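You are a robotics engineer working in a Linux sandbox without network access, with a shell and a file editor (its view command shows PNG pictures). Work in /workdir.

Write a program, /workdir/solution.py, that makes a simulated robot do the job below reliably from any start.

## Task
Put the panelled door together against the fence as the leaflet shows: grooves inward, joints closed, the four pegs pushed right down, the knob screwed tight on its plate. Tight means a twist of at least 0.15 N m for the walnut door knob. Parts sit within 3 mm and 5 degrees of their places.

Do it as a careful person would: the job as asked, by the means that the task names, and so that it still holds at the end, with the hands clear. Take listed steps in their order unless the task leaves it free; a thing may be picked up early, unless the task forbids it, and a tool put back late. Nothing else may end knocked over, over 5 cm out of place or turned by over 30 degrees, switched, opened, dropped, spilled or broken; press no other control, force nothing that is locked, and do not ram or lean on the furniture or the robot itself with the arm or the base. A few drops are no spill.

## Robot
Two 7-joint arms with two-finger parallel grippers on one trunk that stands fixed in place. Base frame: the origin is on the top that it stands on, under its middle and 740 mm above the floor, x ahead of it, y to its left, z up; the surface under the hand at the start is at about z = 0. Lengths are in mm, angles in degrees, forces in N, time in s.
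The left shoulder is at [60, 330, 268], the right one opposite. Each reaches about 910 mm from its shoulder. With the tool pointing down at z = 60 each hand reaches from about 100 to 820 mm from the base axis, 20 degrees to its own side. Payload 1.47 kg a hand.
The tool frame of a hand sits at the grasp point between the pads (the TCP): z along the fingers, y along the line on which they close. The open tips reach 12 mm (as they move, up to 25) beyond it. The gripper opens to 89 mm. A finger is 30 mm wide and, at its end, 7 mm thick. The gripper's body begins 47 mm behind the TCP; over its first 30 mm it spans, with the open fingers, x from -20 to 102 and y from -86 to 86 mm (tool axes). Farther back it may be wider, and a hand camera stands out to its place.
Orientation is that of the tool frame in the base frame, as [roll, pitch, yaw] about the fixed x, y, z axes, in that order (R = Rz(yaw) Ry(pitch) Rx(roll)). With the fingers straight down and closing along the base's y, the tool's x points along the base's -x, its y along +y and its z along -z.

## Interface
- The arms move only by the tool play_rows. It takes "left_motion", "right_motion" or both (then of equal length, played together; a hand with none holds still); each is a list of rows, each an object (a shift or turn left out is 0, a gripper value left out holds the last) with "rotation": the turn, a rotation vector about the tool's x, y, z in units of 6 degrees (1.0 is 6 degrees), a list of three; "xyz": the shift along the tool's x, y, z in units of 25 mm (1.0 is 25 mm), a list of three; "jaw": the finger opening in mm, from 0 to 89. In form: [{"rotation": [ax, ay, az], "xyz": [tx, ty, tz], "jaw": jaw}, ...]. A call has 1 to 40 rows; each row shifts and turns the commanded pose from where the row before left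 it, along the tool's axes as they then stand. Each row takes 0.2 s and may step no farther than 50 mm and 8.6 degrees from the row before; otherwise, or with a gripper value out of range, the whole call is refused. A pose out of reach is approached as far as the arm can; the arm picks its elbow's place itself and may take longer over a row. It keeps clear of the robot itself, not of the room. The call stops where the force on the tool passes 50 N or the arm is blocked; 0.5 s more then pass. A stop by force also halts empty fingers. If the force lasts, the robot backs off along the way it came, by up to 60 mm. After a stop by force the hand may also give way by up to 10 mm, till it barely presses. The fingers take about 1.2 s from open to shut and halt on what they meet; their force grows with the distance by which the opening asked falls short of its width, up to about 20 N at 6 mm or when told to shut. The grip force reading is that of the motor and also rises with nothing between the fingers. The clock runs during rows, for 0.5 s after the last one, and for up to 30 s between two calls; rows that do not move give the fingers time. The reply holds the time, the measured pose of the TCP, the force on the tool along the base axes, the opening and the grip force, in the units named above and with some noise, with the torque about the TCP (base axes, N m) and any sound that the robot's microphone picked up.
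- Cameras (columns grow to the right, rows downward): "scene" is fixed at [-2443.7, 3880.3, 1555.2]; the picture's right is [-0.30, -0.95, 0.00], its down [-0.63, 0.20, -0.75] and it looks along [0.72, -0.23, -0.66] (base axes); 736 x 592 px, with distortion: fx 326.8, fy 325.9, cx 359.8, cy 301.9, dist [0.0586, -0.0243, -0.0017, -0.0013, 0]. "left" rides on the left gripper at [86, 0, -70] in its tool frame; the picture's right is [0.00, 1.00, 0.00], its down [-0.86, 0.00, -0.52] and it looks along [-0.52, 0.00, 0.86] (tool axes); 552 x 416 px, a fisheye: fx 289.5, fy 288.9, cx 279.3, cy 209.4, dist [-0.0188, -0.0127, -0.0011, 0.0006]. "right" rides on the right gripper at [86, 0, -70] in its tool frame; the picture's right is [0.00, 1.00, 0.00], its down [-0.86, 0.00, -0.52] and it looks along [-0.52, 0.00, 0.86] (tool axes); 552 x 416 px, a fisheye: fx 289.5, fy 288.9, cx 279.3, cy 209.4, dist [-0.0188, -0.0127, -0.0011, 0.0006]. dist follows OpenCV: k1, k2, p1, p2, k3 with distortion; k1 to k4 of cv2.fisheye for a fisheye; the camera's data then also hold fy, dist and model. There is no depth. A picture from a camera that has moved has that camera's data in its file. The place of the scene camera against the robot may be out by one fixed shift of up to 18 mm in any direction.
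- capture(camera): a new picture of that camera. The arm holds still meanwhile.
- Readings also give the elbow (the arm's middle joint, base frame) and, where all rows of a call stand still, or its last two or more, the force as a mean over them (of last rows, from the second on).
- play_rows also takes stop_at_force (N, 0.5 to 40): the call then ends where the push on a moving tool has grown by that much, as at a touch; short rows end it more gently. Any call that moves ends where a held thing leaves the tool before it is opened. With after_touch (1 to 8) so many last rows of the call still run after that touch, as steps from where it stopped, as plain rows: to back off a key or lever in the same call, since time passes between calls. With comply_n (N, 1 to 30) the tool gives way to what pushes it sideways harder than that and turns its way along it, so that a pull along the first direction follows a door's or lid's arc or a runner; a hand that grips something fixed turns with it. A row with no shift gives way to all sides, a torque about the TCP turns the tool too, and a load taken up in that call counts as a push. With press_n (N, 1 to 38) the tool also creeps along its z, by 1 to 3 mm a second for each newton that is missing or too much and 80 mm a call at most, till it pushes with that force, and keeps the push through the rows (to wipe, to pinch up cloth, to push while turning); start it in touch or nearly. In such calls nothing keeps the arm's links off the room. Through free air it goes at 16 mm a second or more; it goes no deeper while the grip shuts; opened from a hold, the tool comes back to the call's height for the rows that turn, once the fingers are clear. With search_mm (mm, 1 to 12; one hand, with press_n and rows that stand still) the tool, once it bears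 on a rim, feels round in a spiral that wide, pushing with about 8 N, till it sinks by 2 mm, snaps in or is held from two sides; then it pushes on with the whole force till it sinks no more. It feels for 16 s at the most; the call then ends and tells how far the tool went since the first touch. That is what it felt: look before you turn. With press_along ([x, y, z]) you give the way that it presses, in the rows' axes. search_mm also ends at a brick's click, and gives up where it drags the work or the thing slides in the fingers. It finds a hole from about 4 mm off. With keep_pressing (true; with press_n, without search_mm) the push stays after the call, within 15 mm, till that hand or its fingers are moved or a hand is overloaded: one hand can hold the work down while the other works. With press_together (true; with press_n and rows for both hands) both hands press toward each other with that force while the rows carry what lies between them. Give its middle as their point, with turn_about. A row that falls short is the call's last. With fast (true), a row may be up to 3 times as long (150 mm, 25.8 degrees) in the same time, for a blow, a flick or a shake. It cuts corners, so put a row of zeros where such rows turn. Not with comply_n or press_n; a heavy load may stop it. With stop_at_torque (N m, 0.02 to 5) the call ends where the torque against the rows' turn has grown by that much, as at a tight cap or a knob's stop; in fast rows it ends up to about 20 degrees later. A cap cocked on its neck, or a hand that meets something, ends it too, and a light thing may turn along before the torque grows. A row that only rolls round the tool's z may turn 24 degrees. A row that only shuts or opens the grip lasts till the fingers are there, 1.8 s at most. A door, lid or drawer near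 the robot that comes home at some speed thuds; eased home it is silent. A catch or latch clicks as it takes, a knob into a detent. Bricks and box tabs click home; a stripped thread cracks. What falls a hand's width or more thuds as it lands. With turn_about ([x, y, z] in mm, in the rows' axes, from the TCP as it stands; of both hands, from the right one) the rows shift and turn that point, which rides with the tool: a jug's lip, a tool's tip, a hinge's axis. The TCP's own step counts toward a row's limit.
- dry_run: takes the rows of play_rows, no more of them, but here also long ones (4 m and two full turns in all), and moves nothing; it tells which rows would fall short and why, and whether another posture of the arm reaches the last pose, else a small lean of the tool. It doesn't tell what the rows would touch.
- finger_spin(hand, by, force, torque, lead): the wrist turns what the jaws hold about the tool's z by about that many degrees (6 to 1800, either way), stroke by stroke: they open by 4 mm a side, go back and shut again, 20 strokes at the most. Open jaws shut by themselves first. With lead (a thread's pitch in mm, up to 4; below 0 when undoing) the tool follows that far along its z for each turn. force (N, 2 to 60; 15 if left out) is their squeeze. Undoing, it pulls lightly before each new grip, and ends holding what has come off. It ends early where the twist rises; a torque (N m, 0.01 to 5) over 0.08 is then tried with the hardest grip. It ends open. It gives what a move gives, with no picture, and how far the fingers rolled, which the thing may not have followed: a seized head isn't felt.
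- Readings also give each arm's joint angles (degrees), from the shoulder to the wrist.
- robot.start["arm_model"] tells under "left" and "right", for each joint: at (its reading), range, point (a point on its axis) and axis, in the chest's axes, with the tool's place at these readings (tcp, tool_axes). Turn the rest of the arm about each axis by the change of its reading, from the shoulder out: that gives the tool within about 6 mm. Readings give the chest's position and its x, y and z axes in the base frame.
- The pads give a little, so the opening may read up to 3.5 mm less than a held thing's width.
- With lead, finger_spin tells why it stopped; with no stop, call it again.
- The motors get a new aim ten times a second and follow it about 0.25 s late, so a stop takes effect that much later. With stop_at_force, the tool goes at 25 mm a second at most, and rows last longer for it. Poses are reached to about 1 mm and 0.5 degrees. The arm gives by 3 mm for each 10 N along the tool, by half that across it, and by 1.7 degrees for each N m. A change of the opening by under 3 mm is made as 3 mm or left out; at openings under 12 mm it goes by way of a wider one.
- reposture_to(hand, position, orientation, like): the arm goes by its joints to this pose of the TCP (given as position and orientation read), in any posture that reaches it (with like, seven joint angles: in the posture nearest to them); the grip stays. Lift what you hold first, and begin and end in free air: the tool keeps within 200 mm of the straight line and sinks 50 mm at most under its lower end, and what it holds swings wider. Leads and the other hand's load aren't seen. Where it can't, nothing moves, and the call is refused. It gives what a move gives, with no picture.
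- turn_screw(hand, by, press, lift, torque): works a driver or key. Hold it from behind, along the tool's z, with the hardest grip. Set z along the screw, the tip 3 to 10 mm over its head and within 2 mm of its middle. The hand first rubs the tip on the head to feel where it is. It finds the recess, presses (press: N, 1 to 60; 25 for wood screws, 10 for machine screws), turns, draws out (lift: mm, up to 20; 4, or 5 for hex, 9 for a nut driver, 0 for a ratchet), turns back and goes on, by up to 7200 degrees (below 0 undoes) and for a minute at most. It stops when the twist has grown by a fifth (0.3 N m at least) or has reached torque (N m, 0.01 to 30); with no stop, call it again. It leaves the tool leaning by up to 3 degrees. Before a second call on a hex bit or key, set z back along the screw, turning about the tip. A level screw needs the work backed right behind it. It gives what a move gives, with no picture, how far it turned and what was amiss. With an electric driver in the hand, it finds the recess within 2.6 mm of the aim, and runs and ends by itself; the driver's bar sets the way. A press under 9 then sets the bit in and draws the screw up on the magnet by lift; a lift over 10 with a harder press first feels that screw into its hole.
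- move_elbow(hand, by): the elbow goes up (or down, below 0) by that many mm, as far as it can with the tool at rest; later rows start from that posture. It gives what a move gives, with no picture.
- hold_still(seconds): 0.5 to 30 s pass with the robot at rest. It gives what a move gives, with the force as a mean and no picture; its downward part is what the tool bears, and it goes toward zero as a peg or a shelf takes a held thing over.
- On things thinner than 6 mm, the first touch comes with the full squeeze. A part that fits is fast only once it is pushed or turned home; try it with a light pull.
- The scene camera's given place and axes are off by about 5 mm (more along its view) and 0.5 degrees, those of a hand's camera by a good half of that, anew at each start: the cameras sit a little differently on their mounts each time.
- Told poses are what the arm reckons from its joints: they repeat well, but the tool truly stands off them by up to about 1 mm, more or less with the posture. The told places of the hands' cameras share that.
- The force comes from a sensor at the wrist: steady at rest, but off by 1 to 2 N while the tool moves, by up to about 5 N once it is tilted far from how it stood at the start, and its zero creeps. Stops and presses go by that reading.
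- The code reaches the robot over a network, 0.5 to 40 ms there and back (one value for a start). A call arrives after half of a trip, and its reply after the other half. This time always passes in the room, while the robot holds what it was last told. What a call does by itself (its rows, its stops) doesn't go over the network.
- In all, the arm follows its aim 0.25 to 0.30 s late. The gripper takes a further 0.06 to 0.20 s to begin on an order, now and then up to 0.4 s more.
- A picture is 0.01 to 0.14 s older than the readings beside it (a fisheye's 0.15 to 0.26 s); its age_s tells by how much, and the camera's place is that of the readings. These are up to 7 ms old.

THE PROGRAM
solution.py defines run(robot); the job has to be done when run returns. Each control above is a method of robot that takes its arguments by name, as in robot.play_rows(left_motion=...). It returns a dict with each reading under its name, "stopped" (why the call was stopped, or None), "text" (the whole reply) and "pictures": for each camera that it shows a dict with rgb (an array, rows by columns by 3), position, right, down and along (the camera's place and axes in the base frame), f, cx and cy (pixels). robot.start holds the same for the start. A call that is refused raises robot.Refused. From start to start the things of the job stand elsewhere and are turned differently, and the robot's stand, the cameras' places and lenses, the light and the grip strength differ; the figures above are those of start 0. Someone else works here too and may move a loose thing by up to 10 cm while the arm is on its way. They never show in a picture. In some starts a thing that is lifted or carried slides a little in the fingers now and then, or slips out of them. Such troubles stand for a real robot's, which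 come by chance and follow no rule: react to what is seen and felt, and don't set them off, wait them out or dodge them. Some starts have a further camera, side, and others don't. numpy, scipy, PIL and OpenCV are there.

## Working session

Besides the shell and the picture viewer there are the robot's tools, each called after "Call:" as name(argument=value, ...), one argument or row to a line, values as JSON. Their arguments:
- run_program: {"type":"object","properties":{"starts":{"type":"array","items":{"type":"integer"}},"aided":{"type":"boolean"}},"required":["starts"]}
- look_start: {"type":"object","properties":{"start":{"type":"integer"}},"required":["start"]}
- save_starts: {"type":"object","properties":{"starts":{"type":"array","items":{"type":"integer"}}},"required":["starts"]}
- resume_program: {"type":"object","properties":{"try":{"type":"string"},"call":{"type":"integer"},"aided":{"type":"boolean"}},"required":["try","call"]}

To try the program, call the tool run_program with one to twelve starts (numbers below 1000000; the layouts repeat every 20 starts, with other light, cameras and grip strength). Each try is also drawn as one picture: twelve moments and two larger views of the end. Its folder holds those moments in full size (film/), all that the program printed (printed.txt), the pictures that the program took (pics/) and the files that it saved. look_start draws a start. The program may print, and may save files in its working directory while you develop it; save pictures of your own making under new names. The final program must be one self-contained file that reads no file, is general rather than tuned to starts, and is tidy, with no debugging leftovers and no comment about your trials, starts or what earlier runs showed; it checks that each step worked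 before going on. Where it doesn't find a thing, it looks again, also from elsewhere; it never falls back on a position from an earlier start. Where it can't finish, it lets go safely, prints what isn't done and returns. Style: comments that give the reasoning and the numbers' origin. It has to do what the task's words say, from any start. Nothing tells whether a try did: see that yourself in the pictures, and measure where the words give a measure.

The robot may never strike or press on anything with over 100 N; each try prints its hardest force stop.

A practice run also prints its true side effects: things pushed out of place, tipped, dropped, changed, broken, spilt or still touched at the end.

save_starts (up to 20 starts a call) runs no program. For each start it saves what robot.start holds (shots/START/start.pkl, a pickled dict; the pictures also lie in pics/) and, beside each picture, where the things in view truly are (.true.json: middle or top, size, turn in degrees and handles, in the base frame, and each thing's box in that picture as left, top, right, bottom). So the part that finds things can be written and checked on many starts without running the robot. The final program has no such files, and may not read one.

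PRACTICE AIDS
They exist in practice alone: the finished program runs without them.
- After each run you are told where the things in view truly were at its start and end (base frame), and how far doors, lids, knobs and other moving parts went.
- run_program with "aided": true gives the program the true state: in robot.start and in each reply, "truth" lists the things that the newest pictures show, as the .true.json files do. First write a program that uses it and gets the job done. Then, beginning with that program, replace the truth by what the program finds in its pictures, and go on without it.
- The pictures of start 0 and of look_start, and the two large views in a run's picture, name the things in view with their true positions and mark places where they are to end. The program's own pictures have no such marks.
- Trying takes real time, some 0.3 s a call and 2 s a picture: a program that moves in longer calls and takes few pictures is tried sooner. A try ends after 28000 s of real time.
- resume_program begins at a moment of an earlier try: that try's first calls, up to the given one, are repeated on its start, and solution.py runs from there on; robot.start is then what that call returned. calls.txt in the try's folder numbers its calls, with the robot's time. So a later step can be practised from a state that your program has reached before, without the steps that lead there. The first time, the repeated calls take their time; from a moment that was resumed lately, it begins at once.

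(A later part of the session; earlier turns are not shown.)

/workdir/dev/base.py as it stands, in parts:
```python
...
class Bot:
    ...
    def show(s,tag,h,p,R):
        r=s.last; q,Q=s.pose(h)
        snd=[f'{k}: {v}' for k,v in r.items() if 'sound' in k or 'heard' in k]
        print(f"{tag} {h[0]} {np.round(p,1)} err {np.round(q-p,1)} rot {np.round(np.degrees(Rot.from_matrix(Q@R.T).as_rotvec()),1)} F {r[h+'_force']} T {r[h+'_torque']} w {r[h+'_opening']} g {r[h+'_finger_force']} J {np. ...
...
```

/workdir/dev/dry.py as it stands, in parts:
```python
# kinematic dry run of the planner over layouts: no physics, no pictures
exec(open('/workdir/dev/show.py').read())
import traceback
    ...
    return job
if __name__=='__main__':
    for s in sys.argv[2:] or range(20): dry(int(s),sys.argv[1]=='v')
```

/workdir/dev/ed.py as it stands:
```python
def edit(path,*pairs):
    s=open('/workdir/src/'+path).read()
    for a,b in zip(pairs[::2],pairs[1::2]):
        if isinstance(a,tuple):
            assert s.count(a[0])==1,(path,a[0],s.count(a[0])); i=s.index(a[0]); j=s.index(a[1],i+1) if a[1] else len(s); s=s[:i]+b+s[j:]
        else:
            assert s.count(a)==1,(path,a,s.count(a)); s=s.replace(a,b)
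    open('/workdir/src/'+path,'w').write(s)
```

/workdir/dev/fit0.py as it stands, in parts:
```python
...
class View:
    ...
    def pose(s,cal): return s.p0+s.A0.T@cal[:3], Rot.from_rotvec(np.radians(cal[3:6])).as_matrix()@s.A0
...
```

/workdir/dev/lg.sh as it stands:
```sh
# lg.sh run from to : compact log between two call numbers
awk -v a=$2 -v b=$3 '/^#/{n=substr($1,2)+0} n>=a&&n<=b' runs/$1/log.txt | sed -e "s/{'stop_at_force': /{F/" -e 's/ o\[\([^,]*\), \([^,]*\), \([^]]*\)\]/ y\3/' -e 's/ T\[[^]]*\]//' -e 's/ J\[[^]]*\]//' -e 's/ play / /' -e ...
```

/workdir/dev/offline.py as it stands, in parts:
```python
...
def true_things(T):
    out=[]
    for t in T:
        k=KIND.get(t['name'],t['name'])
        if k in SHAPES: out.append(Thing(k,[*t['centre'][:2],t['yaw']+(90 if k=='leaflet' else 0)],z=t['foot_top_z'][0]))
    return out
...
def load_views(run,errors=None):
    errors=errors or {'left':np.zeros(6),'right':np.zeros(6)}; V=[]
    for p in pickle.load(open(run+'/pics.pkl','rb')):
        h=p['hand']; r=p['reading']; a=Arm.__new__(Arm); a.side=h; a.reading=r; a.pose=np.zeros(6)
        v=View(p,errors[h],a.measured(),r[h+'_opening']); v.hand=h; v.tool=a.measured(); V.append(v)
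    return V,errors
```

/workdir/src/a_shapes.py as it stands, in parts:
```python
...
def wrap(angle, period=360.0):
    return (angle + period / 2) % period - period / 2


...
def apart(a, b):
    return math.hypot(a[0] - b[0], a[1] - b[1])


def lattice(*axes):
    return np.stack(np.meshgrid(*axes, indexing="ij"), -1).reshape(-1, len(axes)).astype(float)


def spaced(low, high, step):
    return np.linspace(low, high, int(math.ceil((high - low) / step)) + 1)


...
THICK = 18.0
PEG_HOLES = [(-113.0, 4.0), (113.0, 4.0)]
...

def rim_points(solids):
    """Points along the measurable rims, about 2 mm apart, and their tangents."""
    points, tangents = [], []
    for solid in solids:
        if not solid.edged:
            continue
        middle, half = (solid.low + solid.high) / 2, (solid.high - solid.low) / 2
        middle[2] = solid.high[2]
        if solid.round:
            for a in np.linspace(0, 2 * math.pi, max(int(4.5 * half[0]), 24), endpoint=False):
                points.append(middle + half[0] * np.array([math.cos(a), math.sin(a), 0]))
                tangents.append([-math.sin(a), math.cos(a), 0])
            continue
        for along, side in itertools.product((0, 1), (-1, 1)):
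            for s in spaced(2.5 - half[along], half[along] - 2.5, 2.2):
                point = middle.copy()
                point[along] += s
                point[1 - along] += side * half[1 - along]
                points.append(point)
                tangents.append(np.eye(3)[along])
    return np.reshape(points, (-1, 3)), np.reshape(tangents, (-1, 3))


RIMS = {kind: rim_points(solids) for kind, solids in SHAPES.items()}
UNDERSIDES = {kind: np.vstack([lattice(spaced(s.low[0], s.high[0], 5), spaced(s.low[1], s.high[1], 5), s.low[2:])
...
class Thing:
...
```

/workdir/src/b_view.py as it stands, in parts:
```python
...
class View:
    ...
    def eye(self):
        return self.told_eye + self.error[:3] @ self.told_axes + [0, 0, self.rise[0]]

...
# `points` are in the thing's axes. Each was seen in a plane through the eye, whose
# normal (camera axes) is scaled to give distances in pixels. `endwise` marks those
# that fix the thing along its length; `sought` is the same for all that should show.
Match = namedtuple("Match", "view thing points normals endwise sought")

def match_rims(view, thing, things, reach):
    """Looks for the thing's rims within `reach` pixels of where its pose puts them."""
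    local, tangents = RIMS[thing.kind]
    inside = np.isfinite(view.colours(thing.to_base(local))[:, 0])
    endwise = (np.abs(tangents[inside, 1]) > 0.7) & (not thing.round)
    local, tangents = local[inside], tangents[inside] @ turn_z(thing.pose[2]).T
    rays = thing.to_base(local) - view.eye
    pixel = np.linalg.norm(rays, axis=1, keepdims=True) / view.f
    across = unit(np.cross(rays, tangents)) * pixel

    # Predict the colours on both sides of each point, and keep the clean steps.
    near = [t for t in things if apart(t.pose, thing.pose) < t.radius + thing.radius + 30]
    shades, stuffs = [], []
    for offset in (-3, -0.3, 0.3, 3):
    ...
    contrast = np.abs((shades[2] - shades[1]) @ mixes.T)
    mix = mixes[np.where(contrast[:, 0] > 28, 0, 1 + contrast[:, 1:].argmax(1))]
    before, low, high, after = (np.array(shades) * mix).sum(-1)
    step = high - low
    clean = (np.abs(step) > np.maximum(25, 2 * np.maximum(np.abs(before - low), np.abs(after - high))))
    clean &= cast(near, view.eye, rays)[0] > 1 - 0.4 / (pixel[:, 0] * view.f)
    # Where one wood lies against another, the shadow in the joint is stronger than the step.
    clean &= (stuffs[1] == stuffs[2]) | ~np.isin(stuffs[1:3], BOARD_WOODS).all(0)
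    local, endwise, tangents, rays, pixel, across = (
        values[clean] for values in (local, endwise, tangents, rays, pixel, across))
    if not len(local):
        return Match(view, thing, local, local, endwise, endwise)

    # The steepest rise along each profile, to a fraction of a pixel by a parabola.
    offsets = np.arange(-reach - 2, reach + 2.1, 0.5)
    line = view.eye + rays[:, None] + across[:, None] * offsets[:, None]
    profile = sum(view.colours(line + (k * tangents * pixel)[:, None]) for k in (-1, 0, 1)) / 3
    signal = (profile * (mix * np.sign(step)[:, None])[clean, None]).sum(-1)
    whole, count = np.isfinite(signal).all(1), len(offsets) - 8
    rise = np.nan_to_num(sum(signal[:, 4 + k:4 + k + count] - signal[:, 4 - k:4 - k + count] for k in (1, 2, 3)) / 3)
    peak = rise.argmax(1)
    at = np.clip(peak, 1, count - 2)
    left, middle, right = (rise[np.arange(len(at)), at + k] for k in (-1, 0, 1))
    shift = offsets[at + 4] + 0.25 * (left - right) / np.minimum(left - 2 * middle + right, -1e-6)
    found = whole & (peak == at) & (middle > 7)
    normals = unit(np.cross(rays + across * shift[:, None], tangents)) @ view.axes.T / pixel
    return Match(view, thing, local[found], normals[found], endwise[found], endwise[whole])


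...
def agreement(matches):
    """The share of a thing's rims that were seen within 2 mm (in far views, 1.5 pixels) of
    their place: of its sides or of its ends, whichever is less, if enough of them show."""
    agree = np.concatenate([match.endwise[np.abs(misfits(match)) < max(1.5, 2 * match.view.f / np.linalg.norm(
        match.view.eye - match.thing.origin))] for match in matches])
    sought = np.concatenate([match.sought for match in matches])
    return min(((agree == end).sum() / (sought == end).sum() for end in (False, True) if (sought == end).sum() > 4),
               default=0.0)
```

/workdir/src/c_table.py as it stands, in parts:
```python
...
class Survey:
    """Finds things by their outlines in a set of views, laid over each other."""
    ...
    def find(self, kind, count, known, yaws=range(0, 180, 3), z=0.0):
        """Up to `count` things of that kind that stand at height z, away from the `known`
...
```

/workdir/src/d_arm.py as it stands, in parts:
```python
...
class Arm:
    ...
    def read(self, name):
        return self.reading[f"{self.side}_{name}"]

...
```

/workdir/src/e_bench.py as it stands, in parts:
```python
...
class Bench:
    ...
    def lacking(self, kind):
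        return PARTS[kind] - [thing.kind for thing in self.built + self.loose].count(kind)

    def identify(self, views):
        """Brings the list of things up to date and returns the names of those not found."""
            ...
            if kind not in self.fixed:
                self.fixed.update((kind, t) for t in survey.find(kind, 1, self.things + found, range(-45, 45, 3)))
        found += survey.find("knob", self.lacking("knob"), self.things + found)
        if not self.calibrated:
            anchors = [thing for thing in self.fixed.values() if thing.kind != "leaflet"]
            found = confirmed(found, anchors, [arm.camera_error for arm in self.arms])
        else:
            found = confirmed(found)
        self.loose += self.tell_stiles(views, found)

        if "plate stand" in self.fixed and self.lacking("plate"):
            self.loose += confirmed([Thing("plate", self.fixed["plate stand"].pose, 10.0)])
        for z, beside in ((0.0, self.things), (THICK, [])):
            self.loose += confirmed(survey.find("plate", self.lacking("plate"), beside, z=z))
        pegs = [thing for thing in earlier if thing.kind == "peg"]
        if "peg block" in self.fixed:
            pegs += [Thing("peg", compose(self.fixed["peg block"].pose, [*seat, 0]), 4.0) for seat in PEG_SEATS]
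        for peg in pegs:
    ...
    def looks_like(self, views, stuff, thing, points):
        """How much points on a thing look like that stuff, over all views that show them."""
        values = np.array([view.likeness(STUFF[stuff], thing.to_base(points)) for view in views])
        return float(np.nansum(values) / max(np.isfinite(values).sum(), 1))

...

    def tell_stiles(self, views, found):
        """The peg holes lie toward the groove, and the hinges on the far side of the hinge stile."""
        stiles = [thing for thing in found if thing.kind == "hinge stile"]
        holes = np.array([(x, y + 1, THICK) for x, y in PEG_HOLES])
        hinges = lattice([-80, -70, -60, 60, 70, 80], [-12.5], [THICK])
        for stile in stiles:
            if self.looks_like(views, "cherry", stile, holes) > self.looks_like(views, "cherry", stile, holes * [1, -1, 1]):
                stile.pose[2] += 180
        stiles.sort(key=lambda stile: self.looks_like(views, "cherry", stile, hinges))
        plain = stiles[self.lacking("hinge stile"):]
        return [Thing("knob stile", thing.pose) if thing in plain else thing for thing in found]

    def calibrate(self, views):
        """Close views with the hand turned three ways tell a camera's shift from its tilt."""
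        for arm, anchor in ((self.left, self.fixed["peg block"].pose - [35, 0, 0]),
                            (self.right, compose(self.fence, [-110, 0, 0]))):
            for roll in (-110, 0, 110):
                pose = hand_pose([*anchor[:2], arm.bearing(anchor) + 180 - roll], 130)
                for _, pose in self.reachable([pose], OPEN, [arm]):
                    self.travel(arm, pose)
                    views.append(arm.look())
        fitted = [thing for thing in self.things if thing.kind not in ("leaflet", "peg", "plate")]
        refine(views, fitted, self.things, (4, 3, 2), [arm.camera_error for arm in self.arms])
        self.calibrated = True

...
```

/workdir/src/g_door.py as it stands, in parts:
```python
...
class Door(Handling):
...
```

Call:
run_program(
  starts=[25,27,30,32,34,36,38,39,55,40],
  aided=true,
)

```text
start 25: the program ran to its end; ended at 1010 s after 456 calls; force stops 0; side effects: none; picture: runs/019_start25/film.png
truly, at the start (base frame, mm): hinge stile middle [256.0, -88.0, 9.0], turned 21.0 degrees; knob stile middle [364.0, 115.0, 14.0], turned -180.0 degrees; end rail middle [303.0, 49.0, 9.0], turned -3.0 degrees; narrow rail middle [400.0, -246.0, 9.0], turned 6.0 degrees; end rail middle [302.0, 253.0, 9.0], turned -54.0 degrees; narrow rail middle [391.0, -368.0, 9.0], turned -105.0 degrees; maple panel middle [252.0, -243.0, 9.0], turned -115.0 degrees; maple panel middle [268.0, -429.0, 9.0], turned -13.0 degrees; maple panel middle [328.0, -622.0, 9.0], turned 29.0 degrees; walnut peg middle [458.0, 237.0, 23.0], turned -90.0 degrees; walnut peg middle [502.0, 237.0, 23.0], turned -90.0 degrees; walnut peg middle [458.0, 193.0, 23.0], turned -90.0 degrees; walnut peg middle [502.0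, 193.0, 23.0], turned -90.0 degrees; brass knob plate middle [425.0, -560.0, 12.0], turned -90.0 degrees; walnut door knob middle [413.0, -477.0, 14.0], turned -71.0 degrees; door leaflet middle [631.0, -76.0, 133.0], turned -90.0 degrees
truly, at the end (base frame, mm): hinge stile middle [472.0, -160.0, 9.0], turned 90.0 degrees; knob stile middle [328.0, -160.0, 14.0], turned -90.0 degrees; end rail middle [400.0, -47.0, 9.0], turned -180.0 degrees; narrow rail middle [400.0, -123.0, 9.0], turned 0.0 degrees; end rail middle [400.0, -273.0, 9.0], turned 0.0 degrees; narrow rail middle [400.0, -195.0, 9.0], turned -180.0 degrees; maple panel middle [400.0, -88.0, 9.0], turned 0.0 degrees; maple panel middle [400.0, -159.0, 9.0], turned 0.0 degrees; maple panel middle [400.0, -230.0, 9.0], turned 0.0 degrees; walnut peg middle [468.0, -46.0, 19.0], turned -75.0 degrees; walnut peg middle [332.0, -273.0, 19.0], turned -104.0 degrees; walnut peg middle [468.0, -272.0, 19.0], turned -105.0 degrees; walnut peg middle [332.0, -47.0, 19.0], turned -105.0 degrees; brass knob plate middle [326.0, -160.0, 20.0], turned -90.0 degrees; walnut door knob middle [325.0, -160.0, 36.0], turned 86.0 degrees; door leaflet middle [631.0, -76.0, 133.0], turned -90.0 degrees
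Looking again: the end rail is not where it was.
  at call 265 step 7
The door is together.
real 1251

start 27: the program ran to its end; ended at 1071 s after 485 calls; force stops 0; side effects: none; picture: runs/019_start27/film.png
truly, at the start (base frame, mm): hinge stile middle [609.0, 255.0, 9.0], turned -90.0 degrees; knob stile middle [181.0, 64.0, 14.0], turned -34.0 degrees; end rail middle [256.0, 222.0, 9.0], turned 12.0 degrees; narrow rail middle [420.0, -128.0, 9.0], turned 16.0 degrees; end rail middle [375.0, 358.0, 9.0], turned 46.0 degrees; narrow rail middle [492.0, -463.0, 9.0], turned 132.0 degrees; maple panel middle [347.0, -332.0, 9.0], turned -109.0 degrees; maple panel middle [291.0, -502.0, 9.0], turned 2.0 degrees; maple panel middle [323.0, -638.0, 9.0], turned -163.0 degrees; walnut peg middle [458.0, 237.0, 23.0], turned -90.0 degrees; walnut peg middle [502.0, 237.0, 23.0], turned -90.0 degrees; walnut peg middle [458.0, 193.0, 23.0], turned -90.0 degrees; walnut peg middle [502.0, 193.0, 23.0], turned -90.0 degrees; brass knob plate middle [425.0, -560.0, 12.0], turned -90.0 degrees; walnut door knob middle [388.0, -503.0, 14.0], turned 101.0 degrees; door leaflet middle [627.0, -119.0, 133.0], turned -87.0 degrees
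truly, at the end (base frame, mm): hinge stile middle [327.0, -159.0, 9.0], turned -90.0 degrees; knob stile middle [472.0, -159.0, 14.0], turned 90.0 degrees; end rail middle [400.0, -46.0, 9.0], turned 180.0 degrees; narrow rail middle [400.0, -124.0, 9.0], turned 0.0 degrees; end rail middle [399.0, -272.0, 9.0], turned 0.0 degrees; narrow rail middle [400.0, -196.0, 9.0], turned 180.0 degrees; maple panel middle [400.0, -89.0, 9.0], turned 180.0 degrees; maple panel middle [401.0, -160.0, 9.0], turned 0.0 degrees; maple panel middle [400.0, -231.0, 9.0], turned 180.0 degrees; walnut peg middle [468.0, -46.0, 19.0], turned -90.0 degrees; walnut peg middle [331.0, -272.0, 19.0], turned -90.0 degrees; walnut peg middle [331.0, -46.0, 19.0], turned -88.0 degrees; brass knob plate middle [286.0, -163.0, 2.0], turned -27.0 degrees; walnut door knob middle [288.0, -134.0, 13.0], turned -111.0 degrees; door leaflet middle [627.0, -119.0, 133.0], turned -87.0 degrees
Looking again: the knob has come off the stud.
  at call 427 step 14
Stopped: cannot find: knob. Not done: knob.
  at call 485 step 14
real 1256

start 30: the program ran to its end; ended at 119 s after 61 calls; force stops 0; side effects: none; picture: runs/019_start30/film.png
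truly, at the start (base frame, mm): hinge stile middle [426.0, 130.0, 9.0], turned -2.0 degrees; knob stile middle [375.0, 190.0, 14.0], turned -1.0 degrees; end rail middle [300.0, 35.0, 9.0], turned -19.0 degrees; narrow rail middle [416.0, -200.0, 9.0], turned 89.0 degrees; end rail middle [180.0, 217.0, 9.0], turned -76.0 degrees; narrow rail middle [368.0, -84.0, 9.0], turned -163.0 degrees; maple panel middle [305.0, -258.0, 9.0], turned -149.0 degrees; maple panel middle [321.0, -376.0, 9.0], turned -8.0 degrees; maple panel middle [198.0, -552.0, 9.0], turned -28.0 degrees; walnut peg middle [458.0, 287.0, 23.0], turned -90.0 degrees; walnut peg middle [502.0, 287.0, 23.0], turned -90.0 degrees; walnut peg middle [458.0, 243.0, 23.0], turned -90.0 degrees; walnut peg middle [502.0, 243.0, 23.0], turned -90.0 degrees; brass knob plate middle [425.0, -510.0, 12.0], turned -90.0 degrees; walnut door knob middle [439.0, -361.0, 14.0], turned -1.0 degrees; door leaflet middle [641.0, -153.0, 133.0], turned -88.0 degrees
truly, at the end (base frame, mm): hinge stile middle [426.0, 130.0, 9.0], turned -2.0 degrees; knob stile middle [375.0, 190.0, 14.0], turned -1.0 degrees; end rail middle [300.0, 35.0, 9.0], turned -19.0 degrees; narrow rail middle [416.0, -200.0, 9.0], turned 89.0 degrees; end rail middle [180.0, 217.0, 9.0], turned -76.0 degrees; narrow rail middle [368.0, -84.0, 9.0], turned -163.0 degrees; maple panel middle [305.0, -258.0, 9.0], turned -149.0 degrees; maple panel middle [321.0, -376.0, 9.0], turned -8.0 degrees; maple panel middle [198.0, -552.0, 9.0], turned -28.0 degrees; walnut peg middle [458.0, 287.0, 23.0], turned -90.0 degrees; walnut peg middle [502.0, 287.0, 23.0], turned -90.0 degrees; walnut peg middle [458.0, 243.0, 23.0], turned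 -90.0 degrees; walnut peg middle [502.0, 243.0, 23.0], turned -90.0 degrees; brass knob plate middle [425.0, -510.0, 12.0], turned -90.0 degrees; walnut door knob middle [439.0, -361.0, 14.0], turned -1.0 degrees
Stopped: cannot find: knob stile. Not done: hinge stile, end rail, panel, narrow rail, panel, narrow rail, panel, end rail, knob stile, peg, peg, peg, peg, plate, knob.
  at call 61 step 0
real 167

start 32: the program ran to its end; ended at 127 s after 65 calls; force stops 0; side effects: none; picture: runs/019_start32/film.png
truly, at the start (base frame, mm): hinge stile middle [273.0, -167.0, 9.0], turned -156.0 degrees; knob stile middle [268.0, -4.0, 14.0], turned -15.0 degrees; end rail middle [641.0, 131.0, 9.0], turned -64.0 degrees; narrow rail middle [293.0, -356.0, 9.0], turned -38.0 degrees; end rail middle [349.0, 314.0, 9.0], turned -16.0 degrees; narrow rail middle [559.0, -536.0, 9.0], turned 29.0 degrees; maple panel middle [182.0, -361.0, 9.0], turned 100.0 degrees; maple panel middle [176.0, -531.0, 9.0], turned -16.0 degrees; maple panel middle [284.0, -638.0, 9.0], turned 12.0 degrees; walnut peg middle [458.0, 187.0, 23.0], turned -90.0 degrees; walnut peg middle [502.0, 187.0, 23.0], turned -90.0 degrees; walnut peg middle [458.0, 143.0, 23.0], turned -90.0 degrees; walnut peg middle [502.0, 143.0, 23.0], turned -90.0 degrees; brass knob plate middle [425.0, -610.0, 12.0], turned -90.0 degrees; walnut door knob middle [490.0, -442.0, 14.0], turned -76.0 degrees; door leaflet middle [635.0, -202.0, 133.0], turned -90.0 degrees
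truly, at the end (base frame, mm): hinge stile middle [273.0, -167.0, 9.0], turned -156.0 degrees; knob stile middle [268.0, -4.0, 14.0], turned -15.0 degrees; end rail middle [641.0, 131.0, 9.0], turned -64.0 degrees; narrow rail middle [293.0, -356.0, 9.0], turned -38.0 degrees; end rail middle [349.0, 314.0, 9.0], turned -16.0 degrees; narrow rail middle [559.0, -536.0, 9.0], turned 29.0 degrees; maple panel middle [182.0, -361.0, 9.0], turned 100.0 degrees; maple panel middle [176.0, -531.0, 9.0], turned -16.0 degrees; maple panel middle [284.0, -638.0, 9.0], turned 12.0 degrees; walnut peg middle [458.0, 187.0, 23.0], turned -90.0 degrees; walnut peg middle [502.0, 187.0, 23.0], turned -90.0 degrees; walnut peg middle [458.0, 143.0, 23.0], turned -90.0 degrees; walnut peg middle [502.0, 143.0, 23.0], turned -90.0 degrees; brass knob plate middle [425.0, -610.0, 12.0], turned -90.0 degrees; walnut door knob middle [490.0, -442.0, 14.0], turned -76.0 degrees; door leaflet middle [635.0, -202.0, 133.0], turned -90.0 degrees
Stopped: cannot find: hinge stile, knob stile. Not done: hinge stile, end rail, panel, narrow rail, panel, narrow rail, panel, end rail, knob stile, peg, peg, peg, peg, plate, knob.
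  at call 65 step 0
real 187

start 34: the program ran to its end; ended at 1381 s after 552 calls; force stops 0; side effects: none; picture: runs/019_start34/film.png
truly, at the start (base frame, mm): hinge stile middle [406.0, 0.0, 9.0], turned -1.0 degrees; knob stile middle [425.0, 62.0, 14.0], turned 3.0 degrees; end rail middle [287.0, -108.0, 9.0], turned -45.0 degrees; narrow rail middle [433.0, -112.0, 9.0], turned -96.0 degrees; end rail middle [317.0, 229.0, 9.0], turned -12.0 degrees; narrow rail middle [344.0, -304.0, 9.0], turned -149.0 degrees; maple panel middle [223.0, -280.0, 9.0], turned 88.0 degrees; maple panel middle [174.0, -442.0, 9.0], turned -28.0 degrees; maple panel middle [300.0, -578.0, 9.0], turned 113.0 degrees; walnut peg middle [458.0, 187.0, 23.0], turned -90.0 degrees; walnut peg middle [502.0, 187.0, 23.0], turned -90.0 degrees; walnut peg middle [458.0, 143.0, 23.0], turned -90.0 degrees; walnut peg middle [502.0, 143.0, 23.0], turned -90.0 degrees; brass knob plate middle [425.0, -610.0, 12.0], turned -90.0 degrees; walnut door knob middle [426.0, -410.0, 14.0], turned -42.0 degrees; door leaflet middle [634.0, -257.0, 133.0], turned -88.0 degrees
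truly, at the end (base frame, mm): hinge stile middle [328.0, -209.0, 9.0], turned -90.0 degrees; knob stile middle [472.0, -210.0, 14.0], turned 90.0 degrees; end rail middle [400.0, -97.0, 9.0], turned 180.0 degrees; narrow rail middle [400.0, -244.0, 9.0], turned 180.0 degrees; end rail middle [400.0, -323.0, 9.0], turned 0.0 degrees; narrow rail middle [400.0, -173.0, 9.0], turned 180.0 degrees; maple panel middle [400.0, -138.0, 9.0], turned 180.0 degrees; maple panel middle [400.0, -280.0, 9.0], turned 0.0 degrees; maple panel middle [401.0, -209.0, 9.0], turned 180.0 degrees; walnut peg middle [468.0, -97.0, 19.0], turned -90.0 degrees; walnut peg middle [332.0, -96.0, 19.0], turned -90.0 degrees; brass knob plate middle [343.0, -229.0, 20.0], turned -165.0 degrees; walnut door knob middle [333.0, -204.0, 32.0], turned 38.0 degrees
Looking again: the knob stile is not where it was.
  at call 305 step 8
Looking again: the knob has come off the stud.
  at call 446 step 14
Looking again: the knob has come off the stud.
  at call 491 step 14
Stopped: cannot find: knob. Not done: knob.
  at call 552 step 14
real 1648

start 36: the program ran to its end; ended at 1064 s after 485 calls; force stops 0; side effects: none; picture: runs/019_start36/film.png
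truly, at the start (base frame, mm): hinge stile middle [337.0, 20.0, 9.0], turned 8.0 degrees; knob stile middle [256.0, 255.0, 14.0], turned -171.0 degrees; end rail middle [640.0, 113.0, 9.0], turned 35.0 degrees; narrow rail middle [415.0, -423.0, 9.0], turned 165.0 degrees; end rail middle [375.0, -136.0, 9.0], turned -15.0 degrees; narrow rail middle [376.0, -269.0, 9.0], turned 64.0 degrees; maple panel middle [202.0, -303.0, 9.0], turned 175.0 degrees; maple panel middle [261.0, -456.0, 9.0], turned 21.0 degrees; maple panel middle [309.0, -633.0, 9.0], turned -119.0 degrees; walnut peg middle [458.0, 187.0, 23.0], turned -90.0 degrees; walnut peg middle [502.0, 187.0, 23.0], turned -90.0 degrees; walnut peg middle [458.0, 143.0, 23.0], turned -90.0 degrees; walnut peg middle [502.0, 143.0, 23.0], turned -90.0 degrees; brass knob plate middle [425.0, -610.0, 12.0], turned -90.0 degrees; walnut door knob middle [511.0, -421.0, 14.0], turned 165.0 degrees; door leaflet middle [641.0, -216.0, 133.0], turned -90.0 degrees
truly, at the end (base frame, mm): hinge stile middle [472.0, -210.0, 9.0], turned 90.0 degrees; knob stile middle [328.0, -209.0, 14.0], turned -90.0 degrees; end rail middle [400.0, -97.0, 9.0], turned -180.0 degrees; narrow rail middle [400.0, -174.0, 9.0], turned 180.0 degrees; end rail middle [400.0, -322.0, 9.0], turned 0.0 degrees; narrow rail middle [400.0, -246.0, 9.0], turned 0.0 degrees; maple panel middle [400.0, -139.0, 9.0], turned 180.0 degrees; maple panel middle [400.0, -281.0, 9.0], turned 0.0 degrees; maple panel middle [400.0, -210.0, 9.0], turned 0.0 degrees; walnut peg middle [469.0, -323.0, 19.0], turned -75.0 degrees; walnut peg middle [332.0, -322.0, 19.0], turned -75.0 degrees; walnut peg middle [468.0, -97.0, 19.0], turned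 -75.0 degrees; walnut peg middle [332.0, -97.0, 19.0], turned -105.0 degrees; brass knob plate middle [325.0, -209.0, 20.0], turned -90.0 degrees; walnut door knob middle [325.0, -209.0, 36.0], turned -6.0 degrees; door leaflet middle [641.0, -216.0, 133.0], turned -90.0 degrees
Looking again: the panel is not where it was.
  at call 200 step 4
The door is together.
real 1262

start 38: the program ran to its end; ended at 1201 s after 545 calls; force stops 0; side effects: none; picture: runs/019_start38/film.png
truly, at the start (base frame, mm): hinge stile middle [137.0, -161.0, 9.0], turned -157.0 degrees; knob stile middle [183.0, 95.0, 14.0], turned 69.0 degrees; end rail middle [351.0, -10.0, 9.0], turned 78.0 degrees; narrow rail middle [366.0, -196.0, 9.0], turned -87.0 degrees; end rail middle [227.0, 299.0, 9.0], turned -179.0 degrees; narrow rail middle [475.0, -331.0, 9.0], turned 176.0 degrees; maple panel middle [246.0, -292.0, 9.0], turned -2.0 degrees; maple panel middle [255.0, -370.0, 9.0], turned 0.0 degrees; maple panel middle [258.0, -479.0, 9.0], turned -161.0 degrees; walnut peg middle [408.0, 337.0, 23.0], turned -90.0 degrees; walnut peg middle [452.0, 337.0, 23.0], turned -90.0 degrees; walnut peg middle [408.0, 293.0, 23.0], turned -90.0 degrees; walnut peg middle [452.0, 293.0, 23.0], turned -90.0 degrees; brass knob plate middle [375.0, -460.0, 12.0], turned -90.0 degrees; walnut door knob middle [418.0, -390.0, 14.0], turned 155.0 degrees; door leaflet middle [578.0, -38.0, 133.0], turned -88.0 degrees
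truly, at the end (base frame, mm): hinge stile middle [422.0, -60.0, 9.0], turned 90.0 degrees; knob stile middle [278.0, -61.0, 14.0], turned -90.0 degrees; end rail middle [350.0, 52.0, 9.0], turned -180.0 degrees; narrow rail middle [350.0, -97.0, 9.0], turned 0.0 degrees; end rail middle [350.0, -173.0, 9.0], turned 0.0 degrees; narrow rail middle [350.0, -25.0, 9.0], turned -179.0 degrees; maple panel middle [350.0, 10.0, 9.0], turned 1.0 degrees; maple panel middle [350.0, -133.0, 9.0], turned 0.0 degrees; maple panel middle [350.0, -61.0, 9.0], turned -180.0 degrees; walnut peg middle [418.0, 53.0, 19.0], turned -135.0 degrees; walnut peg middle [282.0, -174.0, 19.0], turned -75.0 degrees; walnut peg middle [418.0, -173.0, 19.0], turned -135.0 degrees; walnut peg middle [282.0, 52.0, 19.0], turned -75.0 degrees; brass knob plate middle [276.0, -61.0, 20.0], turned -60.0 degrees; walnut door knob middle [275.0, -61.0, 36.0], turned -28.0 degrees; door leaflet middle [578.0, -38.0, 133.0], turned -88.0 degrees
Looking again: the panel is not where it was.
  at call 208 step 4
Looking again: the move was stopped: the arm falls short.
  at call 335 step 7
The door is together.
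real 1473

start 39: the program ran to its end; ended at 676 s after 348 calls; force stops 0; side effects: none; picture: runs/019_start39/film.png
truly, at the start (base frame, mm): hinge stile middle [368.0, 61.0, 9.0], turned 5.0 degrees; knob stile middle [353.0, 164.0, 14.0], turned 2.0 degrees; end rail middle [335.0, 241.0, 9.0], turned -15.0 degrees; narrow rail middle [400.0, -116.0, 9.0], turned 38.0 degrees; end rail middle [403.0, 387.0, 9.0], turned 77.0 degrees; narrow rail middle [546.0, -444.0, 9.0], turned 60.0 degrees; maple panel middle [202.0, -248.0, 9.0], turned -104.0 degrees; maple panel middle [318.0, -449.0, 9.0], turned 38.0 degrees; maple panel middle [368.0, -624.0, 9.0], turned -175.0 degrees; walnut peg middle [458.0, 287.0, 23.0], turned -90.0 degrees; walnut peg middle [502.0, 287.0, 23.0], turned -90.0 degrees; walnut peg middle [458.0, 243.0, 23.0], turned -90.0 degrees; walnut peg middle [502.0, 243.0, 23.0], turned -90.0 degrees; brass knob plate middle [425.0, -510.0, 12.0], turned -90.0 degrees; walnut door knob middle [437.0, -418.0, 14.0], turned 75.0 degrees; door leaflet middle [631.0, -149.0, 133.0], turned -94.0 degrees
truly, at the end (base frame, mm): hinge stile middle [472.0, -110.0, 9.0], turned 90.0 degrees; knob stile middle [343.0, 116.0, 14.0], turned -12.0 degrees; end rail middle [400.0, 3.0, 9.0], turned 180.0 degrees; narrow rail middle [400.0, -74.0, 9.0], turned 0.0 degrees; end rail middle [400.0, -223.0, 9.0], turned 0.0 degrees; narrow rail middle [400.0, -147.0, 9.0], turned 180.0 degrees; maple panel middle [400.0, -38.0, 9.0], turned 0.0 degrees; maple panel middle [400.0, -111.0, 9.0], turned 0.0 degrees; maple panel middle [400.0, -182.0, 9.0], turned 180.0 degrees; walnut peg middle [458.0, 287.0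, 23.0], turned -90.0 degrees; walnut peg middle [502.0, 287.0, 23.0], turned -90.0 degrees; walnut peg middle [458.0, 243.0, 23.0], turned -90.0 degrees; walnut peg middle [502.0, 243.0, 23.0], turned -90.0 degrees; brass knob plate middle [425.0, -510.0, 12.0], turned -90.0 degrees; walnut door knob middle [437.0, -418.0, 14.0], turned 75.0 degrees; door leaflet middle [631.0, -149.0, 133.0], turned -94.0 degrees
Looking again: the move was stopped: stopped in row 7 (left hand): the held thing left the tool; the commanded pose is now the measured one.
  at call 288 step 8
Stopped: cannot find: knob stile. Not done: knob stile, peg, peg, peg, peg, plate, knob.
  at call 348 step 8
real 767

start 55: the program ran to its end; ended at 1009 s after 465 calls; force stops 0; side effects: none; picture: runs/019_start55/film.png
truly, at the start (base frame, mm): hinge stile middle [198.0, -29.0, 9.0], turned -2.0 degrees; knob stile middle [242.0, 164.0, 14.0], turned -11.0 degrees; end rail middle [310.0, 289.0, 9.0], turned -33.0 degrees; narrow rail middle [357.0, -170.0, 9.0], turned 146.0 degrees; end rail middle [580.0, 219.0, 9.0], turned -159.0 degrees; narrow rail middle [389.0, -339.0, 9.0], turned -89.0 degrees; maple panel middle [158.0, -155.0, 9.0], turned 76.0 degrees; maple panel middle [200.0, -312.0, 9.0], turned 115.0 degrees; maple panel middle [249.0, -424.0, 9.0], turned -3.0 degrees; walnut peg middle [408.0, 337.0, 23.0], turned -90.0 degrees; walnut peg middle [452.0, 337.0, 23.0], turned -90.0 degrees; walnut peg middle [408.0, 293.0, 23.0], turned -90.0 degrees; walnut peg middle [452.0, 293.0, 23.0], turned -90.0 degrees; brass knob plate middle [375.0, -460.0, 12.0], turned -90.0 degrees; walnut door knob middle [297.0, -331.0, 14.0], turned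 38.0 degrees; door leaflet middle [595.0, -58.0, 133.0], turned -90.0 degrees
truly, at the end (base frame, mm): hinge stile middle [422.0, -60.0, 9.0], turned 90.0 degrees; knob stile middle [278.0, -61.0, 14.0], turned -90.0 degrees; end rail middle [350.0, 52.0, 9.0], turned -180.0 degrees; narrow rail middle [350.0, -25.0, 9.0], turned -180.0 degrees; end rail middle [350.0, -174.0, 9.0], turned 0.0 degrees; narrow rail middle [350.0, -96.0, 9.0], turned 0.0 degrees; maple panel middle [350.0, 11.0, 9.0], turned -180.0 degrees; maple panel middle [350.0, -132.0, 9.0], turned -180.0 degrees; maple panel middle [350.0, -60.0, 9.0], turned 0.0 degrees; walnut peg middle [418.0, 52.0, 19.0], turned -135.0 degrees; walnut peg middle [282.0, -174.0, 19.0], turned -105.0 degrees; walnut peg middle [418.0, -174.0, 19.0], turned -165.0 degrees; walnut peg middle [282.0, 52.0, 19.0], turned -105.0 degrees; brass knob plate middle [275.0, -61.0, 20.0], turned -60.0 degrees; walnut door knob middle [275.0, -61.0, 36.0], turned -153.0 degrees; door leaflet middle [595.0, -58.0, 133.0], turned -90.0 degrees
The door is together.
real 1296

start 40: the program ran to its end; ended at 117 s after 64 calls; force stops 0; side effects: none; picture: runs/019_start40/film.png
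truly, at the start (base frame, mm): hinge stile middle [349.0, 282.0, 9.0], turned -10.0 degrees; knob stile middle [137.0, 156.0, 14.0], turned -160.0 degrees; end rail middle [183.0, 472.0, 9.0], turned -140.0 degrees; narrow rail middle [490.0, -368.0, 9.0], turned 108.0 degrees; end rail middle [575.0, 480.0, 9.0], turned 53.0 degrees; narrow rail middle [376.0, 63.0, 9.0], turned 4.0 degrees; maple panel middle [184.0, -112.0, 9.0], turned 27.0 degrees; maple panel middle [192.0, -272.0, 9.0], turned -144.0 degrees; maple panel middle [341.0, -458.0, 9.0], turned -18.0 degrees; walnut peg middle [408.0, 437.0, 23.0], turned -90.0 degrees; walnut peg middle [452.0, 437.0, 23.0], turned -90.0 degrees; walnut peg middle [408.0, 393.0, 23.0], turned -90.0 degrees; walnut peg middle [452.0, 393.0, 23.0], turned -90.0 degrees; brass knob plate middle [375.0, -360.0, 12.0], turned -90.0 degrees; walnut door knob middle [288.0, -202.0, 14.0], turned -89.0 degrees; door leaflet middle [583.0, 0.0, 133.0], turned -90.0 degrees
truly, at the end (base frame, mm): hinge stile middle [349.0, 282.0, 9.0], turned -10.0 degrees; knob stile middle [137.0, 156.0, 14.0], turned -160.0 degrees; end rail middle [183.0, 472.0, 9.0], turned -140.0 degrees; narrow rail middle [490.0, -368.0, 9.0], turned 108.0 degrees; end rail middle [575.0, 480.0, 9.0], turned 53.0 degrees; narrow rail middle [376.0, 63.0, 9.0], turned 4.0 degrees; maple panel middle [184.0, -112.0, 9.0], turned 27.0 degrees; maple panel middle [192.0, -272.0, 9.0], turned -144.0 degrees; maple panel middle [341.0, -458.0, 9.0], turned -18.0 degrees; walnut peg middle [408.0, 437.0, 23.0], turned -90.0 degrees; walnut peg middle [452.0, 437.0, 23.0], turned -90.0 degrees; walnut peg middle [408.0, 393.0, 23.0], turned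 -90.0 degrees; walnut peg middle [452.0, 393.0, 23.0], turned -90.0 degrees; brass knob plate middle [375.0, -360.0, 12.0], turned -90.0 degrees; walnut door knob middle [288.0, -202.0, 14.0], turned -89.0 degrees; door leaflet middle [583.0, 0.0, 133.0], turned -90.0 degrees
Stopped: cannot find: knob stile. Not done: hinge stile, end rail, panel, narrow rail, panel, narrow rail, panel, end rail, knob stile, peg, peg, peg, peg, plate, knob.
  at call 64 step 0
real 177
```

```bash
cd /workdir; for s in 27 30 32 34 40 39; do echo == $s; grep "missing" runs/019_start$s/log.txt | sed -e 's/panel\[[^]]*\]//g; s/peg\[[^]]*\]//g; s/[a-z]* rail\[[^]]*\]//g; s/  */ /g' | cut -c1-200 | head -4; done
```

```text
== 27
 missing ['knob stile'] built 0 hinge stile[180.7 63.7 325.7] knob[ 387.9 -503.7 6.3] plate[ 424.6 -560.4 0. ] 
 missing [] built 0 hinge stile[180.6 63.7 325.7] knob[ 388.2 -503.5 6.3] plate[ 424.9 -560.3 0. ] knob stile[607.5 255.2 269.9] 
 missing ['knob'] built 14
 missing ['knob'] built 14
== 30
 missing ['knob stile'] built 0 hinge stile[376. 189.3 -1. ] knob[ 439.6 -360.3 -7. ] plate[ 425.6 -510.2 -0.2] 
 missing ['knob stile'] built 0 hinge stile[375.9 189.5 -1.1] knob[ 439.6 -360.7 -7. ] plate[ 425.7 -510.2 -0.2] 
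 missing ['knob stile'] built 0 hinge stile[375.5 189.4 -1.1] knob[ 439.2 -360.8 -7. ] plate[ 425.5 -510.2 -0.2] 
== 32
 missing ['hinge stile', 'knob stile'] built 0 knob[ 489.5 -441.9 4.4] plate[ 424.9 -609.3 -0.2] 
 missing ['hinge stile', 'knob stile'] built 0 knob[ 489.6 -441.9 4.4] plate[ 425. -609.4 -0.2] 
 missing ['hinge stile', 'knob stile'] built 0 knob[ 489.4 -442. 4.4] plate[ 424.7 -609.6 -0.2] 
== 34
 missing ['knob stile'] built 0 hinge stile[424.5 61.7 3.2] knob[ 426.2 -409.4 -3.8] plate[ 425.3 -610.2 0. ] 
 missing [] built 0 hinge stile[424.7 61.8 3.2] knob[ 426.3 -409.3 -3.8] plate[ 425.4 -610.2 0. ] knob stile[405.7 0.3 -1.3] 
 missing [] built 8 knob[ 431.8 -419. -0.1] plate[ 425.8 -609.4 0. ] knob stile[494.5 -4.2 -1.2] 
 missing [] built 14 knob[ 271.6 -192. 0. ]
== 40
 missing ['knob stile'] built 0 hinge stile[137.8 154.8 199.9] knob[ 288.6 -203.3 5.2] plate[ 375.7 -361.2 -0.2] 
 missing ['knob stile'] built 0 hinge stile[137.8 154.7 200. ] knob[ 288.7 -203.3 5.2] plate[ 375.5 -361.1 -0.2] 
 missing ['knob stile'] built 0 hinge stile[137.9 154.6 200. ] knob[ 288.7 -203.2 5.2] plate[ 375.6 -361.1 -0.2] 
== 39
 missing [] built 0 hinge stile[369.4 60.4 4.8] knob stile[354.2 163. 1.6] knob[ 437.8 -419.1 -2.6] plate[ 426.1 -511. -0.8] 
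 missing ['knob stile'] built 8 knob[ 436.9 -419.5 -2. ] plate[ 425.2 -511.2 -0.8] 
 missing ['knob stile'] built 8 knob[ 437. -419.2 -2. ] plate[ 425.3 -511.1 -0.8] 
 missing ['knob stile'] built 8 knob[ 437. -419.5 -2. ] plate[ 425.2 -511.2 -0.8] 
```

```bash
cd /workdir; python3 - <<'E'
exec(open('dev/ed.py').read())
edit('a_shapes.py',
('''def rim_points(solids):''','''RIMS = {'''),
'''SIDE, END, MARK = range(3)  # what a point of a rim lies on


def rim_points(solids):
    """Points along the measurable rims, 1 to 2 mm apart, their tangents and what they lie on."""
    points, tangents, roles = [], [], []
    for solid in (solid for solid in solids if solid.edged):
        middle, half = (solid.low + solid.high) / 2, (solid.high - solid.low) / 2
        middle[2] = solid.high[2]
        if solid.round:
            for a in np.linspace(0, 2 * math.pi, max(int(4.5 * half[0]), 24 * solids[0].round), endpoint=False):
                points.append(middle + half[0] * np.array([math.cos(a), math.sin(a), 0]))
                tangents.append([-math.sin(a), math.cos(a), 0])
                roles.append(SIDE if solids[0].round else MARK)
            continue
        for along, side in itertools.product((0, 1), (-1, 1)):
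            for s in spaced(2.5 - half[along], half[along] - 2.5, 2.2):
                point = middle.copy()
                point[along] += s
                point[1 - along] += side * half[1 - along]
                points.append(point)
                tangents.append(np.eye(3)[along])
                roles.append(END if along else SIDE)
    return np.reshape(points, (-1, 3)), np.reshape(tangents, (-1, 3)), np.array(roles)


''')
edit('b_view.py',
'''`endwise` marks those
# that fix the thing along its length; `sought` is the same for all that should show.
Match = namedtuple("Match", "view thing points normals endwise sought")''',
'''`roles` tells what they lie
# on; `sought` is the same for all points that should show.
Match = namedtuple("Match", "view thing points normals roles sought")''',
'''    local, tangents = RIMS[thing.kind]
''','''    local, tangents, roles = RIMS[thing.kind]
''',
'''    endwise = (np.abs(tangents[inside, 1]) > 0.7) & (not thing.round)
    local, tangents = local[inside], tangents[inside] @''','''    local, roles, tangents = local[inside], roles[inside], tangents[inside] @''',
'''    local, endwise, tangents, rays, pixel, across = (
        values[clean] for values in (local, endwise, tangents, rays, pixel, across))
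    if not len(local):
        return Match(view, thing, local, local, endwise, endwise)''',
'''    local, roles, tangents, rays, pixel, across = (
        values[clean] for values in (local, roles, tangents, rays, pixel, across))
    if not len(local):
        return Match(view, thing, local, local, roles, roles)''',
'''endwise[found], endwise[whole]''','''roles[found], roles[whole]''',
'''match.endwise[np''','''match.roles[np''',
('''    return min(((agree == end)''',None),
'''    return min(((agree == role).sum() / (sought == role).sum() for role in (SIDE, END) if (sought == role).sum() > 4),
               default=0.0)

''')
E
cat > dev/surveys.py <<'E'
# replays the first survey of runs; compares with the truth
exec(open('/workdir/dev/show.py').read())
import os
def blank(E):
    job=Door.__new__(Door); job.fixed={}; job.built=[]; job.loose=[]; job.calibrated=False; job.failed=[]; job.held=None
    arms=[]
    for s in('right','left'):
        a=Arm.__new__(Arm); a.side=s; a.camera_error=E[s]; arms.append(a)
    job.arms=tuple(arms); return job
if __name__=='__main__':
  real=refine
  for run in sys.argv[1:]:
    V,E=load_views(run); V=V[:7]; job=blank(E); sh=[]
    def refine(views,free,*a):
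        r=real(views,free,*a); sh.extend((round(float(s),2),t.kind) for s,t in zip(r,free)); return r
    job.fixed['fence']=Survey(V[:1]).find("fence", 1, [], range(-12, 13, 2))[0]
    H=[]; ll=job.looks_like; job.looks_like=lambda *a:(H.append(round(ll(*a),2)) or H[-1])
    miss=job.identify(V); T=true_things(sum((v.picture['truth'] for v in V),[])); bad=[]
    for t in job.loose:
        m=min((x for x in T if x.kind==t.kind),key=lambda x:apart(x.pose,t.pose))
        if apart(m.pose,t.pose)>4 or (not t.round and abs(wrap(m.pose[2]-t.pose[2],360 if 'stile' in t.kind else 180))>2): bad.append((t.kind,t.pose,m.pose))
    print(run[5:],miss,bad,sorted(sh)[:2],H,flush=True)
E
export OMP_NUM_THREADS=1; python3 dev/surveys.py runs/018* > v/d1.txt 2>&1 & python3 dev/surveys.py runs/019* > v/d2.txt 2>&1; wait; cat v/d1.txt v/d2.txt
```

```text
018_start21 [] [] [(0.87, 'plate'), (0.89, 'plate stand')] [0.07, 1.0, 0.22, 0.98, 1.0, 0.19]
018_start23 [] [] [(0.88, 'plate'), (0.88, 'plate stand')] [0.22, 0.98, 0.5, 1.0, 0.99, 0.26]
018_start26 [] [] [(0.81, 'plate stand'), (0.82, 'fence')] [0.06, 0.99, 0.99, 0.26, 0.98, 0.1]
018_start33 [] [] [(0.89, 'plate'), (0.91, 'plate stand')] [0.99, 0.16, 0.0, 0.97, 0.14, 0.99]
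018_start37 [] [] [(0.88, 'plate stand'), (0.92, 'fence')] [0.01, 0.99, 0.04, 0.99, 0.99, 0.09]
018_start42 [] [] [(0.86, 'plate stand'), (0.91, 'plate')] [0.04, 0.99, 0.01, 0.99, 0.99, 0.14]
018_start44 [] [] [(0.84, 'plate stand'), (0.93, 'plate')] [0.09, 1.0, 0.05, 0.99, 1.0, 0.08]
018_start48 [] [] [(0.83, 'plate stand'), (0.85, 'plate')] [0.11, 0.98, 0.21, 0.99, 0.07, 0.97]
018_start49 [] [] [(0.88, 'plate'), (0.91, 'plate stand')] [0.93, 0.4, 0.98, 0.5, 0.14, 0.97]
018_start51 [] [] [(0.87, 'plate stand'), (0.91, 'fence')] [1.0, 0.2, 0.87, 0.62, 1.0, 0.19]
019_start25 [] [] [(0.84, 'plate stand'), (0.92, 'plate')] [0.98, 0.09, 0.29, 0.88, 0.95, 0.05]
019_start27 [] [] [(0.84, 'plate stand'), (0.88, 'narrow rail')] [0.76, 0.03, 0.93, 0.4, 0.06, 0.93]
019_start30 [] [] [(0.84, 'plate'), (0.85, 'plate stand')] [0.35, 0.98, 0.99, 0.25, 0.98, 0.04]
019_start32 [] [] [(0.85, 'plate stand'), (0.9, 'plate')] [1.0, 0.21, 0.98, 0.2, 1.0, 0.03]
019_start34 [] [] [(0.87, 'plate stand'), (0.94, 'plate')] [0.06, 1.0, 1.0, 0.06, 0.99, 0.04]
019_start36 [] [] [(0.84, 'plate stand'), (0.85, 'plate')] [0.06, 0.99, 0.99, 0.19, 0.12, 0.92]
019_start38 [] [] [(0.78, 'plate stand'), (0.82, 'fence')] [0.49, 0.95, 0.95, 0.58, 0.95, 0.16]
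019_start39 [] [] [(0.87, 'peg block'), (0.88, 'plate stand')] [0.22, 0.99, 0.34, 0.96, 0.11, 0.98]
019_start40 [] [] [(0.89, 'plate'), (0.89, 'plate stand')] [0.99, 0.17, 0.93, 0.48, 0.1, 0.82]
019_start55 [] [] [(0.79, 'plate'), (0.84, 'plate stand')] [0.94, 0.11, 0.98, 0.31, 0.11, 0.98]
```

```bash
cd /workdir; python3 - <<'E'
exec(open('dev/ed.py').read())
edit('e_bench.py',
('''    def tell_stiles(''','''    def calibrate('''),
'''    def tell_stile(self, views, stile):
        """The peg holes lie toward the groove, and the hinges on the far side of the hinge stile.
        Bare cherry scores over 0.8, and hinges under 0.3."""
        holes = np.array([(x, y + 1, THICK) for x, y in PEG_HOLES])
        if self.looks_like(views, "cherry", stile, holes) > self.looks_like(views, "cherry", stile, holes * [1, -1, 1]):
            stile.pose[2] += 180
        hinges = lattice([-80, -70, -60, 60, 70, 80], [-12.5], [THICK])
        return Thing("knob stile", stile.pose) if self.looks_like(views, "cherry", stile, hinges) > 0.55 else stile

''',
'''        self.loose += self.tell_stiles(views, found)
''','''        for thing in found:
            thing = self.tell_stile(views, thing) if thing.kind == "hinge stile" else thing
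            if self.lacking(thing.kind):
                self.loose.append(thing)
''')
E
W=175 sh dev/lg.sh 019_start38 322 338 | tail -22; for s in 25:265 36:200 38:208 34:305; do W=120 sh dev/lg.sh 019_start${s%:*} $((${s#*:}-4)) ${s#*:} x | grep '^>' | tail -2 | head -1; grep "missing" runs/019_start${s%:*}/log.txt | sed -n 2p | cut -c1-150; done
```

```text
> inspect 6 panel[ 350.1 -133.2 0.3] ..
#330 r t656.2 p[369.1,-133.3,95.4] y0.3 F[0.2,0.3,0.0] w60.0 g0.1 e[74,-317,565] 
#331 cap right -> pic 61
< panel[ 350.5 -133.8 0.4]
 off 6 [-0.31 -0.04 0.09]
=== state 7 after call 331
> fit 7
> find_groove end rail[225.7 298. 1.1]
#332 r t659.1 p[272.7,190.3,71.8] y60.8 F[0.0,0.5,-0.1] w88.8 g0.0 e[172,-174,496] 
#333 r t660.9 p[224.1,351.7,71.5] y91.4 F[0.2,0.1,-0.3] w88.8 g0.1 e[158,-67,365] 
#334 cap right -> pic 62
< end rail[227.7 297.2 0.9]
> bring end rail[227.7 297.2 180.9] ..
> take end rail[227.7 297.2 180.9] G(right,-18.0,180)
#335 r t662.4 p[220.2,337.3,71.2] y91.4 F[-0.1,-0.1,0.0] w45.5 g0.0 e[165,-79,389] 
RETRY the move was stopped: the arm falls short build>step>fit>bring>fetch>take>travel>follow
> let_go
=== state r335 after call 335
> survey
#336 r t665.2 p[351.1,-118.8,71.8] y31.2 F[-0.1,0.2,-0.1] w45.5 g0.1 e[83,-307,563] 
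#337 r t668.2 p[386.4,-242.7,321.3] y14.8 F[0.0,-0.1,-0.6] w45.5 g0.1 e[-26,-351,551] 
#338 r t669.6 p[399.1,-170.5,320.1] y-0.1 F[-0.3,-0.1,0.0] w88.8 g0.1 e[4,-335,561] 
> let_go
  missing [] built 0 hinge stile[256.1 -87.9  21.3] end rail[303.8  49.5 176.7] end rail[303.1 253.4 125.8] narrow rail[ 391.3 -367.4   75.1] narrow r
> let_go
  missing [] built 4 knob stile[256.5 255.8 188.8] end rail[158.8 -60.   90.1] narrow rail[ 369.3 -510.3    0.1] panel[ 308.8 -630.9   60.8] knob[ 510
> let_go
  missing [] built 4 knob stile[182.7  93.9  69. ] end rail[225.7 298.    1.1] narrow rail[ 350.2 -332.2   89.9] panel[ 258.1 -479.5   19.1] knob[ 416
> let_go
  missing [] built 0 hinge stile[424.7  61.8   3.2] end rail[317.2 229.1 168.4] end rail[ 287.1 -108.   135.5] narrow rail[ 344.2 -303.9   30.9] narro
```

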